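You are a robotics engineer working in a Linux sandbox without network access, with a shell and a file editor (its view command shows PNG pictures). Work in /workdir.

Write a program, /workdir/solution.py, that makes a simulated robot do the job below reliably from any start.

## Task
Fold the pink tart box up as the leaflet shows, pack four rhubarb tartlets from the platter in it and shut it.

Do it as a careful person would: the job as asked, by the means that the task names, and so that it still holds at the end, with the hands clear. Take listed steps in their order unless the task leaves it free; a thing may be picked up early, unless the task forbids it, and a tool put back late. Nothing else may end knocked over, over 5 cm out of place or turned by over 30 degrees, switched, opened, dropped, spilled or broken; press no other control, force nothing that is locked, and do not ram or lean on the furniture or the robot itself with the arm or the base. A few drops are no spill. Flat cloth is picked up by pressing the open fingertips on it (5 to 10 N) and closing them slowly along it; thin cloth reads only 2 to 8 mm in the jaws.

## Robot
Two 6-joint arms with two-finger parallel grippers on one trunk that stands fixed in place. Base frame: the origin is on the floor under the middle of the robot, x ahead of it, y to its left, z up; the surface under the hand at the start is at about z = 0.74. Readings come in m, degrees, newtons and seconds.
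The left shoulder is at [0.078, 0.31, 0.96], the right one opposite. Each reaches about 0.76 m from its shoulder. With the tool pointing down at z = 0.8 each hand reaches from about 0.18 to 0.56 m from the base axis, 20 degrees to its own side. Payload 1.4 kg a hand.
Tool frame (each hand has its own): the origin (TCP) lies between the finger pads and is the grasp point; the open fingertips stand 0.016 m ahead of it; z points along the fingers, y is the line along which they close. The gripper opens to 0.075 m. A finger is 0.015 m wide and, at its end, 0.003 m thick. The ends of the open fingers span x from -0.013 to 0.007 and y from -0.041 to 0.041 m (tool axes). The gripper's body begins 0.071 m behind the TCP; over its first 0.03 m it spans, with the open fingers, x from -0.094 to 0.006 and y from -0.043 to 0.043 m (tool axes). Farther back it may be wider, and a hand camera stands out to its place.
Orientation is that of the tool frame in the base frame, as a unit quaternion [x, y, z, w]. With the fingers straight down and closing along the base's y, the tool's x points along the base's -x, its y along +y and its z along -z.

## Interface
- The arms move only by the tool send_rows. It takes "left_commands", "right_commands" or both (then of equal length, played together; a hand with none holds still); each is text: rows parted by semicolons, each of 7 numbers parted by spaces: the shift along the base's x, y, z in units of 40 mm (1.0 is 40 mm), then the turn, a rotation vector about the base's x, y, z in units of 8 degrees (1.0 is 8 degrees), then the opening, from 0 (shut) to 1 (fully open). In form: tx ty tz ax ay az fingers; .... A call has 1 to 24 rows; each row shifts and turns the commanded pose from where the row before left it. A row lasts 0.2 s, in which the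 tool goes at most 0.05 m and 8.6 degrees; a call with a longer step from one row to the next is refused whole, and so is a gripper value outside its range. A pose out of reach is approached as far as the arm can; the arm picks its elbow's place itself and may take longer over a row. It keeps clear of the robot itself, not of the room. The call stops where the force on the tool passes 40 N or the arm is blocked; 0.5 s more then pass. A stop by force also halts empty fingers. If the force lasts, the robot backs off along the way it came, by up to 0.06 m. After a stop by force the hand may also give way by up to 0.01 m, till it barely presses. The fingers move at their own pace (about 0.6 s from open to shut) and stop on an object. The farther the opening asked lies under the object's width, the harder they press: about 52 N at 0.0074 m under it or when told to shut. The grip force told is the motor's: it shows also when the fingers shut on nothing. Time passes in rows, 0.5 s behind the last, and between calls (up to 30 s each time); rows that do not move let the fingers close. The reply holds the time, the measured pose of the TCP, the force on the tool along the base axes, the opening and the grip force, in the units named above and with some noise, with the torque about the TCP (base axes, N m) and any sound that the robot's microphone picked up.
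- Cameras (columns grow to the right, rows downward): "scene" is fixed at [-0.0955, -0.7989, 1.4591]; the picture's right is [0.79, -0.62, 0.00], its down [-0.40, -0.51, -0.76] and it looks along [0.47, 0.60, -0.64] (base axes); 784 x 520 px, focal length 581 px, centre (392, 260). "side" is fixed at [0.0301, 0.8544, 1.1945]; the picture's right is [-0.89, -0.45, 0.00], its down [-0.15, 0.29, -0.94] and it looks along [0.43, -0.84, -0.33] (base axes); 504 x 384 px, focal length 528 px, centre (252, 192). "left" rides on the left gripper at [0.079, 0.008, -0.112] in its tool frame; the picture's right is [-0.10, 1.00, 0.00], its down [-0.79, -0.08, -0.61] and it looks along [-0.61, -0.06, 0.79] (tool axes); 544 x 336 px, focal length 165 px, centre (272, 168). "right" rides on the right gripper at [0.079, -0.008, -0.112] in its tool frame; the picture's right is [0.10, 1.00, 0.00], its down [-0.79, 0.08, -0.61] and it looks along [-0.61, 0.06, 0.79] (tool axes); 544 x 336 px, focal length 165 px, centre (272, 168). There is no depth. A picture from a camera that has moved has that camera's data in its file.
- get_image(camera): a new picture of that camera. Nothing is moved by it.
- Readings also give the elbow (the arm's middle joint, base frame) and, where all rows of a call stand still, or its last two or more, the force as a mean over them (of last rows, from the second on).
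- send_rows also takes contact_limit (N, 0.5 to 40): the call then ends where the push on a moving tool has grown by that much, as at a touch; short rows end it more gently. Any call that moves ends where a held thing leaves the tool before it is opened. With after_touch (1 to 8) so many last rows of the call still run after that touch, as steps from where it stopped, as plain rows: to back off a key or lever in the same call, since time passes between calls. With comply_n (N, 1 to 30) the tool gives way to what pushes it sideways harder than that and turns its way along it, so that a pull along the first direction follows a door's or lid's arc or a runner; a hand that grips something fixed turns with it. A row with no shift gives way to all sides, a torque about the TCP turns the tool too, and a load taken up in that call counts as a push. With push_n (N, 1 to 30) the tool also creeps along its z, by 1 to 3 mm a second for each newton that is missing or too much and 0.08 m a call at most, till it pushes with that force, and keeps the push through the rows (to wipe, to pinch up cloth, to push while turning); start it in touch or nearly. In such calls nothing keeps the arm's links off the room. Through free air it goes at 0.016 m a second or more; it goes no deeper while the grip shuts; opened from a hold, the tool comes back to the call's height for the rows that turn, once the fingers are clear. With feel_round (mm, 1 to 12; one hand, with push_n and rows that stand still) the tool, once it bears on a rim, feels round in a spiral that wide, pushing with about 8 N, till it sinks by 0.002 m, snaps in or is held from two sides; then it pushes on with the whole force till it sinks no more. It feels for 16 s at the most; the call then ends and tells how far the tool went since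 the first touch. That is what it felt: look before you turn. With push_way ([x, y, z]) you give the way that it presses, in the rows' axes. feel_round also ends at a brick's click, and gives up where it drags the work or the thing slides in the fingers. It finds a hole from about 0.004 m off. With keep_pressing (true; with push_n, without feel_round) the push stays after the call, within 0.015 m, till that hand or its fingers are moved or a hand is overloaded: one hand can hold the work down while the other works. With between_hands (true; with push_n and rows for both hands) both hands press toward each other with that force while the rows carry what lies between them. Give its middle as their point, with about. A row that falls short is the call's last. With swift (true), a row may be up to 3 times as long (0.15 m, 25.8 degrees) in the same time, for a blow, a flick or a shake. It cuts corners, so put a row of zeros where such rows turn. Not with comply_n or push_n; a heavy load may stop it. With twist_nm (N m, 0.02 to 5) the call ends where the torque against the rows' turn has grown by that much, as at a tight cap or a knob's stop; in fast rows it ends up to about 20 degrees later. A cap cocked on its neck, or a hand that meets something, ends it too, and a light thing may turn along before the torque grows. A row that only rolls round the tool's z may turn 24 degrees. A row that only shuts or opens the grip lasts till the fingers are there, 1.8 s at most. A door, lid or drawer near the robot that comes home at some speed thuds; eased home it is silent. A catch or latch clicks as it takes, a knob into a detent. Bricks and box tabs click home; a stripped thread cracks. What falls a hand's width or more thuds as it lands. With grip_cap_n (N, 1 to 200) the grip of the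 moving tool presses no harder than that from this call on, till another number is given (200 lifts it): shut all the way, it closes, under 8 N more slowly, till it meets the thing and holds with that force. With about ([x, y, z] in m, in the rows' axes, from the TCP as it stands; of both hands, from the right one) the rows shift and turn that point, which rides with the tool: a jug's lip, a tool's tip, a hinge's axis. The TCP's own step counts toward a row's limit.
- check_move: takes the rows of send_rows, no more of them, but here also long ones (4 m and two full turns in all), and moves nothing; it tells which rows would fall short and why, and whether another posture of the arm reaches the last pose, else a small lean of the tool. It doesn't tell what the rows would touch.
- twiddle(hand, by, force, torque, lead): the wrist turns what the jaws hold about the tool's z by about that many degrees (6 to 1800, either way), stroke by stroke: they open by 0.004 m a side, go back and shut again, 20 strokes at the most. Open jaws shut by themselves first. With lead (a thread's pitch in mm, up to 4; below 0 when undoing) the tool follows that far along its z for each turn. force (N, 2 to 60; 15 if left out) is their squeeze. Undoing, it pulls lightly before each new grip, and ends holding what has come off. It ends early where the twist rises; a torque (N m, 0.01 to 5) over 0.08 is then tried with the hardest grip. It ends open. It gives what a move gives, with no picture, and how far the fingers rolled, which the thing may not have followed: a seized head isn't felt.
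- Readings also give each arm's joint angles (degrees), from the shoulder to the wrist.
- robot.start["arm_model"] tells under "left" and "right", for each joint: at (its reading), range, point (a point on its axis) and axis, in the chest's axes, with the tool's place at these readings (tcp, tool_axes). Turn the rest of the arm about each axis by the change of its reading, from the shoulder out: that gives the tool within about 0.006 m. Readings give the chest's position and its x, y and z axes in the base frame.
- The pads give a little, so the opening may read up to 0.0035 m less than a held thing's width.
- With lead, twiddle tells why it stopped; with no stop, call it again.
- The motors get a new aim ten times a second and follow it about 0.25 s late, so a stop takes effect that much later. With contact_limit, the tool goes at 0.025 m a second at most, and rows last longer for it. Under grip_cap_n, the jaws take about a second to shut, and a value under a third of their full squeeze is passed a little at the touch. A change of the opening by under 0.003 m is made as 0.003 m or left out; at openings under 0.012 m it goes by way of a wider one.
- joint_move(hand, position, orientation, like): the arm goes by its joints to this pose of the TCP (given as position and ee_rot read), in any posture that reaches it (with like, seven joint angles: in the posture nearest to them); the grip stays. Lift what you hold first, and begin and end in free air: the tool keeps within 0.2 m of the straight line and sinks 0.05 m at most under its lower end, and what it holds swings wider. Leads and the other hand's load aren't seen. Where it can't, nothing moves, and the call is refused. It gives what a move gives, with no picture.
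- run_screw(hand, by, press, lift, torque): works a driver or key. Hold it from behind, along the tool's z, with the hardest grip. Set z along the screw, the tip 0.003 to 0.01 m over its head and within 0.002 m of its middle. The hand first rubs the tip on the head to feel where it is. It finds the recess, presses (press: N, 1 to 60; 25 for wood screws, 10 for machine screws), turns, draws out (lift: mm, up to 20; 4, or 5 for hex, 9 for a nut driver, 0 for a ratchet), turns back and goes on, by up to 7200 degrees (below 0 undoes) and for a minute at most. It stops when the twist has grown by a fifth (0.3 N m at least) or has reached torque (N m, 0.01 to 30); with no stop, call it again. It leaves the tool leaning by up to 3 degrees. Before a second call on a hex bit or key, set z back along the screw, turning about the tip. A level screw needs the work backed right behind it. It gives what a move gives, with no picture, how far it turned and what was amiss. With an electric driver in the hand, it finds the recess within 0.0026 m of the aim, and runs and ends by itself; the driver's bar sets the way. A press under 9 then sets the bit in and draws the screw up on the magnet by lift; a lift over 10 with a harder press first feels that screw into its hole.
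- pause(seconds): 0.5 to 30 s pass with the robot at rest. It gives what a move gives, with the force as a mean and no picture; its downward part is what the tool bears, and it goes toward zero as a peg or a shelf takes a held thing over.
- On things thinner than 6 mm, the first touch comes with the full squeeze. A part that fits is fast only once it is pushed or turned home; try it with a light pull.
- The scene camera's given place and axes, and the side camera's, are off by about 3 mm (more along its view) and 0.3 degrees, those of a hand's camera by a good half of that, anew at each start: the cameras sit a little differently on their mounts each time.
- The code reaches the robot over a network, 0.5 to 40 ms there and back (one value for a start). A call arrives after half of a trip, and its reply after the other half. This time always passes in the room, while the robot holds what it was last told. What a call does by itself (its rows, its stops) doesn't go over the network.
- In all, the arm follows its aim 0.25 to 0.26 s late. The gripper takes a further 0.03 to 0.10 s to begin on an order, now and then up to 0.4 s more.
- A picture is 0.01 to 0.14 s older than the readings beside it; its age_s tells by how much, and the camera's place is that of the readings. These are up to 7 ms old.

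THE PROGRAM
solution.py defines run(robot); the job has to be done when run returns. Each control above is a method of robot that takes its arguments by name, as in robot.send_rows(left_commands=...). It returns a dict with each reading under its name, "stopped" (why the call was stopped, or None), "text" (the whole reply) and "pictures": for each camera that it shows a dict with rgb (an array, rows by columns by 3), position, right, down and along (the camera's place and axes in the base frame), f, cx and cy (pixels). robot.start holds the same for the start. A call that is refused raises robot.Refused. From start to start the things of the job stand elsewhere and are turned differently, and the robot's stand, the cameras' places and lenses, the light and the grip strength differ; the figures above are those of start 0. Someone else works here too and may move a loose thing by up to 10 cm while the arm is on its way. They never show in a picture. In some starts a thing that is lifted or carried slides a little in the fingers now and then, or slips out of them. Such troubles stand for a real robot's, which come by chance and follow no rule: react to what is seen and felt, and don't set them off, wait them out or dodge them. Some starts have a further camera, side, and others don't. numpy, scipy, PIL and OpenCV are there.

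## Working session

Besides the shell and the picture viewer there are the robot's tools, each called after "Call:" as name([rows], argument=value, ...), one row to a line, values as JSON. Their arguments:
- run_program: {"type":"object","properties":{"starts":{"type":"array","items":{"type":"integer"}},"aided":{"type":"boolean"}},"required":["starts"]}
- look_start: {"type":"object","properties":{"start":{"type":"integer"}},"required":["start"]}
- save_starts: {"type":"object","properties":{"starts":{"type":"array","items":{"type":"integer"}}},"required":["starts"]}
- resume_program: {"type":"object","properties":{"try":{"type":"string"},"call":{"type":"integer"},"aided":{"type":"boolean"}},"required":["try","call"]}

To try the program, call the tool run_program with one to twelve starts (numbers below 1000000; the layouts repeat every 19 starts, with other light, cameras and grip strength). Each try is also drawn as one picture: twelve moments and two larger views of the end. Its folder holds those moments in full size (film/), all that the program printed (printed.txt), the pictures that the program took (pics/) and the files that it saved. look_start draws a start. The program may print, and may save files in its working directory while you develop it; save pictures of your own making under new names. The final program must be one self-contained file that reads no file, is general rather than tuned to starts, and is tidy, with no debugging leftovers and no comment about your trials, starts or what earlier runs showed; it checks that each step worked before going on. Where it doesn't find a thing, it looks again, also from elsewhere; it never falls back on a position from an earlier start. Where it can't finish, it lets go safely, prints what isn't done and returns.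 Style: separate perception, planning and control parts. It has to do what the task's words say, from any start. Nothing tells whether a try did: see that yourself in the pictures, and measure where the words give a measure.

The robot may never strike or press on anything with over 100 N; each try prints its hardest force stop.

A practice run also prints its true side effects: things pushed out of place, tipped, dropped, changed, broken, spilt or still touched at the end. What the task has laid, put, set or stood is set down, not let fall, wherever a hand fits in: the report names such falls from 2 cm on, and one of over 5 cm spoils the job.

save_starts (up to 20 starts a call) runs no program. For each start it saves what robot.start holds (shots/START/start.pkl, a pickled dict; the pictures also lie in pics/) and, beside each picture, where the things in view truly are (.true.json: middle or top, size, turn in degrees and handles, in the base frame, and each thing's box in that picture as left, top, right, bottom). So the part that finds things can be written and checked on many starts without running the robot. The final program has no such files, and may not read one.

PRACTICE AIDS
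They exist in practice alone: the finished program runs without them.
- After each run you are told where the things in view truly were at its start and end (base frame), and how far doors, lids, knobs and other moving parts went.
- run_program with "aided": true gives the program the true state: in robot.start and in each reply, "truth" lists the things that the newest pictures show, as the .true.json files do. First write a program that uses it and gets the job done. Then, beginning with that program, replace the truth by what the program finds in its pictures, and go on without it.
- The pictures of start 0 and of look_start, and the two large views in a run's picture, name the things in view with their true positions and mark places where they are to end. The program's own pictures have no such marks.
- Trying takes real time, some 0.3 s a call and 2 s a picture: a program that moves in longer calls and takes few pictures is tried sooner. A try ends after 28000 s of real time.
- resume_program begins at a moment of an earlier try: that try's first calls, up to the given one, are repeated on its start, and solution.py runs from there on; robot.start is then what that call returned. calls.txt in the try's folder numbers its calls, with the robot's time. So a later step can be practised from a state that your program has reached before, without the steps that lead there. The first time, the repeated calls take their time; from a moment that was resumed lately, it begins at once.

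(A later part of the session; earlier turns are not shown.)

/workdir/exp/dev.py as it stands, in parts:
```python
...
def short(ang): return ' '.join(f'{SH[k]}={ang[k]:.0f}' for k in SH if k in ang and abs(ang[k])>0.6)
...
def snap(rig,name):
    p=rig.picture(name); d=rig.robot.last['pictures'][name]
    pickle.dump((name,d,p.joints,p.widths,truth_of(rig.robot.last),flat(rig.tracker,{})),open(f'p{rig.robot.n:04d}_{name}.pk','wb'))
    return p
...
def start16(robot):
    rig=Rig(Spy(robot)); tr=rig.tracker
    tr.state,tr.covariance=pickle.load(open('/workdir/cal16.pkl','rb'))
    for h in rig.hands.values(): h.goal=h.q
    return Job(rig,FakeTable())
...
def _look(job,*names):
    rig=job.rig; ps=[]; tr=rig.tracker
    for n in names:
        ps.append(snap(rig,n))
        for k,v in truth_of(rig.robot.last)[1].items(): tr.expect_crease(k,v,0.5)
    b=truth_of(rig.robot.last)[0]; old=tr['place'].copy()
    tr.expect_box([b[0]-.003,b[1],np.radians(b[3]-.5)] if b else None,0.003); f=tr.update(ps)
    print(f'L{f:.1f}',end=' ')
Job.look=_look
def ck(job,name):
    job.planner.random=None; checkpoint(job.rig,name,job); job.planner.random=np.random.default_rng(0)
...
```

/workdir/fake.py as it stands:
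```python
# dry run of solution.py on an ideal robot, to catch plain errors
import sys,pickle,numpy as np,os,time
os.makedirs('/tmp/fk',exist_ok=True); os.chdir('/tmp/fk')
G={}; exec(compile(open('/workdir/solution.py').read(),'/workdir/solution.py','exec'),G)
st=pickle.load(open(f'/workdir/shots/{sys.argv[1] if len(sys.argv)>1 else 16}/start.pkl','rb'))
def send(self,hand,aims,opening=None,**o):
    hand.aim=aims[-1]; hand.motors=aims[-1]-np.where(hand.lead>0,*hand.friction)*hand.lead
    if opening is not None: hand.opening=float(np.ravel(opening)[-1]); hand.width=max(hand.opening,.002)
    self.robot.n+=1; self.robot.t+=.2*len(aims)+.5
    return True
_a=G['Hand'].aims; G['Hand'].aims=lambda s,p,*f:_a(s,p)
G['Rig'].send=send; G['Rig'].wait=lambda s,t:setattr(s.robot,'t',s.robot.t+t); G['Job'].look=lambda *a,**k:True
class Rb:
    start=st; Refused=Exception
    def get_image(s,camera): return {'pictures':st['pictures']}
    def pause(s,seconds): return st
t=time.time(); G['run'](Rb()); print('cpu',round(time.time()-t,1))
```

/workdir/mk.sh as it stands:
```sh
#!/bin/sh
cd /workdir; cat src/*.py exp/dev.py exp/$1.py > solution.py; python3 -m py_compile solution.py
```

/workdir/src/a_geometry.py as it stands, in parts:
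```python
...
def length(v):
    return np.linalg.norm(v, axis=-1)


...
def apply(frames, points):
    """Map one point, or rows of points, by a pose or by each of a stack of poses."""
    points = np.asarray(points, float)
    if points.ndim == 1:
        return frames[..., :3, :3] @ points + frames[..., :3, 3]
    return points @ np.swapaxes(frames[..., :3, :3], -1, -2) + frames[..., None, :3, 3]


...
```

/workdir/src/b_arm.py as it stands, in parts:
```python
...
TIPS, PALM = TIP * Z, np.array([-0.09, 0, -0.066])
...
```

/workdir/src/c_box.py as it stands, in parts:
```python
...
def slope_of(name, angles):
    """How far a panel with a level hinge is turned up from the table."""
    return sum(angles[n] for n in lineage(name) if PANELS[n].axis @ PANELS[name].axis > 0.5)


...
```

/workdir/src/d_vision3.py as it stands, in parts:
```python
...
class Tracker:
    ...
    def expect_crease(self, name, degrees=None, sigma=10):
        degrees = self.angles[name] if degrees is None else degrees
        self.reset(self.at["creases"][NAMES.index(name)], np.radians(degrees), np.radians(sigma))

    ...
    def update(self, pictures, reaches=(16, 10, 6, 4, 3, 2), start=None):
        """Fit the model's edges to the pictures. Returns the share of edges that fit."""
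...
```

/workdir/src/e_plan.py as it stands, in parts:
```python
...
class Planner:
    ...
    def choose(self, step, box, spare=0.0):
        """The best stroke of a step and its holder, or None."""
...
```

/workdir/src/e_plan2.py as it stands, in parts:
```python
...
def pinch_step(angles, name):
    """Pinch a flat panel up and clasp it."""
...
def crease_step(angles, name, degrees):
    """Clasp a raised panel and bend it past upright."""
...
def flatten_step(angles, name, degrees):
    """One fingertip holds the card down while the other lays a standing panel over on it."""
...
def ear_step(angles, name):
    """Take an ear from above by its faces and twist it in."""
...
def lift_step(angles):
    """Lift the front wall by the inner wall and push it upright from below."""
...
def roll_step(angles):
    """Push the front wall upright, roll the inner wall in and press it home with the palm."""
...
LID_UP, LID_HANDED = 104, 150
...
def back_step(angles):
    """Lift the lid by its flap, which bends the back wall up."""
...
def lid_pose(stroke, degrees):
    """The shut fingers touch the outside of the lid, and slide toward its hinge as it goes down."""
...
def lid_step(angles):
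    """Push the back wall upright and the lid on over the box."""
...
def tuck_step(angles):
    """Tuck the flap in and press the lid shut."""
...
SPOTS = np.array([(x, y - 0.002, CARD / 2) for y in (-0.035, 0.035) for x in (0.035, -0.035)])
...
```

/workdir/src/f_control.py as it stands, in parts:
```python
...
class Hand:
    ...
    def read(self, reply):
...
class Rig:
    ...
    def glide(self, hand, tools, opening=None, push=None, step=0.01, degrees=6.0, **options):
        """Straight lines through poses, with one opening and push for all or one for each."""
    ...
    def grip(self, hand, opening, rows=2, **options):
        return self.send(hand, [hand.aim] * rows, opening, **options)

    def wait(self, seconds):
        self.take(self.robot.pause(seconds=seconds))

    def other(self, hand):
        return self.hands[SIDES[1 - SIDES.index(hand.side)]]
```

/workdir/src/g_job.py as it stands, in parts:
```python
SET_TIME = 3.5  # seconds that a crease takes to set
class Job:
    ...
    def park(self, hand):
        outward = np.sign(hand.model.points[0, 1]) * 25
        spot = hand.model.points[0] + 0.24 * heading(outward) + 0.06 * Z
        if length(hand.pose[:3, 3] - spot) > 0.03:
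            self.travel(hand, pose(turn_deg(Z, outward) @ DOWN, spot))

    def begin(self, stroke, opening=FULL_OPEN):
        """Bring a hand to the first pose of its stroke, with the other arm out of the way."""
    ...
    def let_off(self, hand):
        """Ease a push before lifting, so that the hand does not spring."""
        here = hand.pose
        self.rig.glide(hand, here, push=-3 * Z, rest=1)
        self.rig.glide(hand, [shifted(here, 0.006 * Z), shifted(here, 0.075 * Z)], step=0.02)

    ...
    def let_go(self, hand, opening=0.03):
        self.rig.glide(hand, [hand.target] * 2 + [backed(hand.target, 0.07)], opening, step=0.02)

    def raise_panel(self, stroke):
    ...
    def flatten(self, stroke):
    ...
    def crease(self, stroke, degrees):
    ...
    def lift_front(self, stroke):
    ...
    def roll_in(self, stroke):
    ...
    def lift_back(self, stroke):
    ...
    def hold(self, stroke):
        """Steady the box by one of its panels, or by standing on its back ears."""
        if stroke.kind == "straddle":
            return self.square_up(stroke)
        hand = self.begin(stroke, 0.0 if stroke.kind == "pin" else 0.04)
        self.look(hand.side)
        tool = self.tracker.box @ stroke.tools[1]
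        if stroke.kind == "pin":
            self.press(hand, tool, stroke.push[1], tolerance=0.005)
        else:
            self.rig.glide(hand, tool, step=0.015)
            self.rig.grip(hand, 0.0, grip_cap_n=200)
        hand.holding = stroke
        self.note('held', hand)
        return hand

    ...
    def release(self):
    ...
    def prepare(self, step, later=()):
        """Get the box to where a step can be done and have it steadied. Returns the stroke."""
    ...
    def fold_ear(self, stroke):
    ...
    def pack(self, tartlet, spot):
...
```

```bash
cd /workdir && cat >> src/g_job.py <<'E'
    def push_lid(self, hand, stroke, start, end):
        """True if the lid has gone along."""
        box = self.tracker.box
        angles = np.linspace(start, end, 2 + int(abs(end - start) / 5))
        self.rig.glide(hand, [box @ lid_pose(stroke, a) for a in angles], step=0.02, rest=1)
        lag = length(apply(hand.pose, TIPS) - apply(box @ lid_pose(stroke, end), TIPS))
        snap(self.rig, 'side'); self.note('lid%d' % end, hand, round(lag * 1e3))
        return lag < 0.012

    def raise_back(self, stroke):
        hand = self.begin(stroke, 0.0)
        self.look(hand.side)
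        self.push_lid(hand, stroke, slope_of("lid", self.tracker.angles) - 3, LID_UP)
        self.rig.wait(SET_TIME)
        self.push_lid(hand, stroke, LID_UP, 35)
        self.let_go(hand, 0.0)
        self.tracker.expect_crease("back", 40)
        self.look(hand.side); self.note('free', hand)

    def shut_lid(self, stroke):
        rig, tracker = self.rig, self.tracker
        tuck, backstop = self.planner.choose(tuck_step(tracker.angles), tracker.box)
        pusher = self.begin(stroke, 0.0)
        self.look(pusher.side)
        self.push_lid(pusher, stroke, slope_of("lid", tracker.angles) - 3, LID_UP)
        tracker.expect_crease("back", 90, 2); tracker.expect_crease("lid", LID_UP - 90, 3)
        self.release()
        self.park(rig.other(pusher))
        self.push_lid(pusher, stroke, LID_UP, LID_HANDED)
        tracker.expect_crease("lid", LID_HANDED - 90, 3)
        pusher.holding = stroke
        self.strokes = tuck, backstop; ck(self, 'handed')
        self.tuck(tuck, backstop)

    def tuck(self, tuck, backstop):
        rig, tracker = self.rig, self.tracker
        hand = self.begin(tuck)
        pusher = rig.other(hand)
        self.look(hand.side); self.note('over', hand)
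        rig.glide(hand, tracker.box @ tuck.way[:2], push=-0.7 * Z, rest=1); snap(rig, 'side'); self.note('on lid', hand)
        tracker.expect_crease("lid", 70, 2)
        self.let_go(pusher, 0.0)
        hand.holding = tuck
        self.begin(backstop, 0.0)
        self.look(pusher.side)
        box = tracker.box
        rig.glide(pusher, box @ backstop.tools[1:], rest=1); snap(rig, 'side'); self.note('stop', pusher)
        pusher.holding = backstop
        way, widths, inward = box @ tuck.way, tuck.widths, -box[:3, 1]
        for k, (f, d) in enumerate([(0, 1), (0, 1), (1, 1), (2, 1), (3, 1), (3, 2), (3, 2), (0, 3), (0, 4), (0, 8)], 2):
            rig.glide(hand, way[k], [widths[k]], f * inward - d * Z, step=0.005, degrees=4, rest=1)
            snap(rig, 'side' if k % 2 else hand.side); self.note('tuck%d' % k, hand, (1e3 * (apply(hand.pose, TIPS) - apply(way[k], TIPS)) @ box[:3, :3]).round())
        self.let_off(hand)
        hand.holding = None
        self.release()
        rig.wait(5); snap(rig, 'side'); self.note('off', hand)


E
python3 - <<'E'
s=open('/workdir/src/g_job.py').read()
s=s.replace("spot)])\n\n\n    def push_lid","spot)])\n\n    def push_lid")
open('/workdir/src/g_job.py','w').write(s)
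E
cat > exp/e31.py <<'E'
def run(robot):
    job=start16(robot); A=lambda: job.tracker.angles; rig=job.rig
    job.look('left','right')
    for n in ('near','far'):
        job.raise_panel(job.prepare(pinch_step(A(),n)))
        job.crease(job.prepare(crease_step(A(),n,135)),135)
    ck(job,'sides')
    job.raise_panel(job.prepare(pinch_step(A(),'inner')))
    job.crease(job.prepare(crease_step(A(),'inner',120)),120)
    ck(job,'inner')
    E=['near back ear','far back ear','far front ear','near front ear']
    for k,n in enumerate(E):
        job.fold_ear(job.prepare(ear_step(A(),n),(ear_step(A(),m) for m in E[k+1:])))
    job.release(); ck(job,'ears'); print(short(A()))
    job.lift_front(job.prepare(lift_step(A()),[roll_step({**A(),'front':50})])); job.release(); ck(job,'lifted')
    job.roll_in(job.prepare(roll_step(A()))); job.release(); ck(job,'rolled'); print(short(A()))
    if 'click' not in rig.heard and hasattr(robot,'send_rows'): return
    for k,v in dict(near=89,far=89,front=90,top=86,inner=93).items(): job.tracker.expect_crease(k,v,1)
    for n in ('near wing','far wing'):
        job.raise_panel(job.prepare(pinch_step(A(),n)))
        job.crease(job.prepare(crease_step(A(),n,100)),100)
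        job.flatten(job.prepare(flatten_step(A(),n,157)))
    job.raise_panel(job.prepare(pinch_step(A(),'flap')))
    job.crease(job.prepare(crease_step(A(),'flap',110)),110)
    ck(job,'flap'); print(short(A()))
    job.lift_back(job.prepare(back_step(A()),[lid_step({**A(),'back':21}),tuck_step(A())]))
    if not hasattr(robot,'send_rows'): job.tracker.expect_crease('back',21)
    job.raise_back(job.prepare(lid_step(A()))); job.release(); ck(job,'up'); print(short(A()))
    T=[(0.37,0.319),(0.386,0.232),(0.294,0.215),(0.278,0.302)]
    for t,sp in zip(T,SPOTS):
        job.pack(np.r_[t,.748],sp)
    ck(job,'packed')
    job.shut_lid(job.prepare(lid_step(A()),[tuck_step(A())]))
E
./mk.sh e31 && python3 fake.py | grep -v '^[0-9L]' | tail -40
```

```text
CHECKPOINT sides call 37 t 96.30000000000001
goal [ 0.36 -0.12] 8 1 s
CHECKPOINT inner call 60 t 153.09999999999997
near back ear right 156 86 0.0
far back ear right 156 86 0.0
goal [ 0.42 -0.27] 8 4 s
far front ear right 144 86 0.3
goal [ 0.42 -0.15] 8 3 s
near front ear right 156 80 0.2
CHECKPOINT ears call 111 t 306.40000000000003
N=79 F=79 in=70 NF=93 NB=93 FF=85 FB=93
CHECKPOINT lifted call 131 t 349.5999999999999
goal [ 0.4  -0.12] 8 1 s
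CHECKPOINT shoved call 149 t 395.5999999999999
CHECKPOINT shut call 163 t 407.49999999999994
CHECKPOINT rolled call 177 t 430.09999999999985
N=90 F=79 fr=50 in=70 NF=93 NB=93 FF=85 FB=93
CHECKPOINT flap call 247 t 590.1999999999996
N=89 F=89 fr=90 top=86 in=93 flap=63 NF=93 NB=93 FF=85 FB=93 NW=90 FW=90
CHECKPOINT up call 264 t 634.9999999999997
N=89 F=89 fr=90 top=86 in=93 bk=40 flap=63 NF=93 NB=93 FF=85 FB=93 NW=90 FW=90
left 34 -45 -45 -0.14
seen 2; 269 gripped 24,399,18 t-0.1 w2.0 F0,-1,0 g0 b
held 1; 272 down 38,-42,10 t0.1 w2.0 F0,-1,0 g0 b
put 2; goal 1; left 34 -105 -135 -0.14
seen 2; 278 gripped 9,337,18 t-0.1 w2.0 F0,-1,0 g0 b
held 1; 281 down -41,-42,10 t-0.1 w2.0 F0,-1,0 g0 b
put 2; goal 1; left 12 -135 -135 -0.29
seen 0; 287 gripped -55,335,16 t-0.1 w2.0 F0,-1,0 g0 b
held 1; 290 down 32,31,9 t-0.2 w2.0 F0,-1,0 g0 b
put 0; goal 1; left 12 -60 -45 -0.29
seen 0; 296 gripped -54,423,16 t-0.1 w2.0 F0,-1,0 g0 b
held 1; 299 down -34,31,9 t0.1 w2.0 F0,-1,0 g0 b
put 0; goal 1; CHECKPOINT packed call 301 t 706.4999999999997
CHECKPOINT handed call 311 t 729.6999999999996
cpu 16.5
```

```bash
cd /workdir && python3 - <<'E'
s=open('exp/dev.py').read()
s=s.replace("if b else None,0.003); f=tr.update(ps)\n","if b else None,0.003); keep=tr.state.copy(),tr.covariance.copy(); f=tr.update(ps)\n    if f<0.4: tr.state,tr.covariance=keep\n")
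open('exp/dev.py','w').write(s)
s=open('src/g_job.py').read()
s=s.replace("""            self.rig.grip(hand, 0.0, grip_cap_n=200)
        hand.holding = stroke""","""            self.rig.grip(hand, 0.0, grip_cap_n=200)
            self.rig.glide(hand, tool, push=-2.5 * Z)
        hand.holding = stroke""")
open('src/g_job.py','w').write(s)
E
./mk.sh e31
```

```text
(no output)
```

Call:
run_program(starts=[16], aided=true)

```text
start 16: the program crashed; ended at 40 s after 21 calls; force stops 1, the hardest at 40 N; side effects: none; picture: runs/081_start16/film.png
truly, at the start (base frame, m): pink tart box middle [0.365, -0.046, 0.741], turned -169.0 degrees; rhubarb tartlet middle [0.386, 0.232, 0.76], turned -79.0 degrees; pink tart box inside top [0.365, -0.047, 0.743], turned -169.0 degrees; rhubarb tartlet middle [0.37, 0.319, 0.76], turned -42.0 degrees; rhubarb tartlet middle [0.294, 0.215, 0.76], turned -5.0 degrees; rhubarb tartlet middle [0.278, 0.302, 0.76], turned 32.0 degrees; pink tart box right front ear middle [0.233, 0.049, 0.741], turned to -0.0 degrees (shut 90.0, open 0.0); pink tart box front wall middle [0.343, 0.069, 0.741], turned to -0.0 degrees (shut 90.0, open 0.0); pink tart box wall top middle [0.338, 0.097, 0.741], turned to -0.0 degrees (shut 90.0, open 0.0); pink tart box inner wall middle [0.333, 0.124, 0.741], turned to 0.0 degrees (shut 90.0, open 0.0); pink tart box right side middle [0.255, -0.066, 0.741], turned to 0.0 degrees (shut 90.0, open 0.0); platter middle [0.332, 0.267, 0.744], turned 101.0 degrees; pink tart box left front ear middle [0.453, 0.09, 0.741], turned to -0.0 degrees (shut 90.0, open 0.0); pink tart box left side middle [0.474, -0.025, 0.741], turned to 0.0 degrees (shut 90.0, open 0.0);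 pink tart box right back ear middle [0.276, -0.18, 0.741], turned to 0.0 degrees (shut 90.0, open 0.0); pink tart box back wall middle [0.386, -0.161, 0.741], turned to -0.0 degrees (shut 90.0, open 0.0)
truly, at the end (base frame, m): pink tart box middle [0.386, -0.042, 0.742], turned -170.0 degrees; rhubarb tartlet middle [0.386, 0.232, 0.76], turned -79.0 degrees; pink tart box inside top [0.387, -0.043, 0.743], turned -170.0 degrees; rhubarb tartlet middle [0.37, 0.319, 0.76], turned -42.0 degrees; rhubarb tartlet middle [0.294, 0.215, 0.76], turned -5.0 degrees; rhubarb tartlet middle [0.278, 0.302, 0.76], turned 32.0 degrees; pink tart box right side middle [0.276, -0.061, 0.744], turned to 5.7 degrees (shut 90.0, open 0.0); pink tart box right front ear middle [0.256, 0.055, 0.744], turned to 0.2 degrees (shut 90.0, open 0.0); pink tart box front wall middle [0.366, 0.073, 0.742], turned to 0.0 degrees (shut 90.0, open 0.0); pink tart box right back ear middle [0.297, -0.176, 0.744], turned to -0.0 degrees (shut 90.0, open 0.0); pink tart box wall top middle [0.361, 0.101, 0.742], turned to -0.0 degrees (shut 90.0, open 0.0); pink tart box inner wall middle [0.356, 0.129, 0.742], turned to -0.0 degrees (shut 90.0, open 0.0); pink tart box back wall middle [0.407, -0.157, 0.741], turned to -0.0 degrees (shut 90.0, open 0.0); pink tart box left side middle [0.496, -0.023, 0.742], turned to 0.0 degrees (shut 90.0, open 0.0); pink tart box left front ear middle [0.476, 0.093, 0.742], turned to 0.0 degrees (shut 90.0, open 0.0); pink tart box left back ear middle [0.516, -0.137, 0.742], turned to 0.1 degrees (shut 90.0, open 0.0)
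truly, parts that move: pink tart box right front ear turns from 90 (shut) to 0 (open) degrees: -0 at the start, -0 to 0.3 on the way, 0.2 at the end; pink tart box front wall turns from 90 (shut) to 0 (open) degrees: -0 at the start, -0 to 0.2 on the way, 0 at the end; pink tart box wall top turns from 90 (shut) to 0 (open) degrees: -0 at the start, -0 to -0 on the way, -0 at the end; pink tart box inner wall turns from 90 (shut) to 0 (open) degrees: 0 at the start, 0 to 0 on the way, -0 at the end; pink tart box right side turns from 90 (shut) to 0 (open) degrees: 0 at the start, 0 to 6.9 on the way, 5.7 at the end; pink tart box left front ear turns from 90 (shut) to 0 (open) degrees: -0 at the start, -0 to -0 on the way, 0 at the end; pink tart box left side turns from 90 (shut) to 0 (open) degrees: 0 at the start, 0 to 0 on the way, 0 at the end; pink tart box right back ear turns from 90 (shut) to 0 (open) degrees: 0 at the start, 0 to 0 on the way, -0 at the end
L0.8 L0.7 9 down -110,-26,1 t-1.8 w74.5 F-6,-1,24 g0 b0,0,1
   ! 10 stopped row 7 (right hand): the force on the tool passed its limit a
10 shut -110,-26,1 t-1.9 w51.9 F-1,1,6 g5 b-1,1,1
11 tilted -100,-22,14 t33.5 w49.3 F-7,-2,27 g0 b0,1,1 N=7
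14 clasped -104,-27,33 t0.1 w0.0 F-1,0,-2 g42 b9,1,1
L0.7 21 clasped -88,24,42 t-0.3 w0.0 F0,0,-1 g41 b11,0,-1
Traceback (most recent call last):
  File "solution.py", line 2051, in run
    job.crease(job.prepare(crease_step(A(),n,135)),135)
    ~~~~~~~~~~^^^^^^^^^^^^^^^^^^^^^^^^^^^^^^^^^^^^^^^^^
  File "solution.py", line 1629, in crease
    raise Stuck("empty")
<run_path>.Stuck: empty
```

```bash
cd /workdir && sed -n 9,12p runs/081_start16/calls.txt | cut -c1-400; grep -l "passed its limit" runs/*/printed.txt | head -20; grep -h "shut -\|shut [0-9]" runs/04[0-8]*/printed.txt | head -20; grep -rn "joint_move" exp/*.py | head -3
```

```text
9 10.1 s send_rows
10 11.9 s send_rows
11 15.5 s send_rows
12 16.8 s send_rows
runs/017_start16/printed.txt
runs/022_start16/printed.txt
runs/026_start16/printed.txt
runs/028_start16/printed.txt
runs/052_start16/printed.txt
runs/053_start16/printed.txt
runs/081_start16/printed.txt
173 shut -15,166,-1 t-2.6 w55.4 F2,5,24 g14 b0,2,0
315 shut 1,87,27 t-5.1 w4.6 F-2,2,2 g59 b7,-48,0 in=46 top=14
```

```bash
cd /workdir && wc -l src/*.py && tail -5 src/g_job.py && cat runs/081_start16/printed.txt | head -8; grep -h " down \| shut " runs/0{31,32,33,35,36,40,42,44}*/printed.txt | head -30; cp -r src src_081; cp exp/dev.py src_081/dev.txt
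```

```text
   83 src/a_geometry.py
  132 src/b_arm.py
  100 src/c_box.py
   54 src/d_vision.py
   79 src/d_vision2.py
  170 src/d_vision3.py
   54 src/d_vision4.py
  263 src/e_plan.py
  335 src/e_plan2.py
  216 src/f_control.py
  454 src/g_job.py
 1940 total
        hand.holding = None
        self.release()
        rig.wait(5); snap(rig, 'side'); self.note('off', hand)


L0.8 L0.7 9 down -110,-26,1 t-1.8 w74.5 F-6,-1,24 g0 b0,0,1
   ! 10 stopped row 7 (right hand): the force on the tool passed its limit a
10 shut -110,-26,1 t-1.9 w51.9 F-1,1,6 g5 b-1,1,1
11 tilted -100,-22,14 t33.5 w49.3 F-7,-2,27 g0 b0,1,1 N=7
14 clasped -104,-27,33 t0.1 w0.0 F-1,0,-2 g42 b9,1,1
L0.7 21 clasped -88,24,42 t-0.3 w0.0 F0,0,-1 g41 b11,0,-1
Traceback (most recent call last):
L0.7 26 down -109,-4,1 t-1.8 w74.5 F-1,-2,22 g0 b-1,-1,0 F=72
27 shut -111,-4,1 t-1.6 w53.1 F-4,0,22 g15 b-3,0,0
L0.7 48 down -94,-231,0 t2.2 w74.8 F1,-1,20 g0 b0,0,0 N=70
49 shut -99,-230,-1 t1.5 w44.1 F-6,0,24 g17 b-2,0,0 NW=2
L0.6 71 down 89,-227,-5 t-3.0 w74.2 F1,1,25 g0 b-3,-2,0 NW=70
72 shut 91,-228,-5 t-2.9 w43.2 F5,-1,25 g16 b-4,-2,-1 FW=3
L0.7 91 down -1,-322,-4 t2.9 w74.2 F1,-6,22 g0 b-2,0,0 FW=70
92 shut 1,-325,-3 t2.4 w44.1 F0,-5,24 g15 b-2,2,0 flap=3
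L0.7 111 down -2,166,-1 t-2.5 w74.5 F0,0,24 g0 b-1,-1,0
112 shut 0,166,-1 t-2.9 w55.7 F0,4,25 g16 b0,1,0
L0.6 172 down -15,166,-1 t-2.5 w75.1 F1,2,22 g0 b0,-1,0
173 shut -15,166,-1 t-2.6 w55.4 F2,5,24 g14 b0,2,0
```

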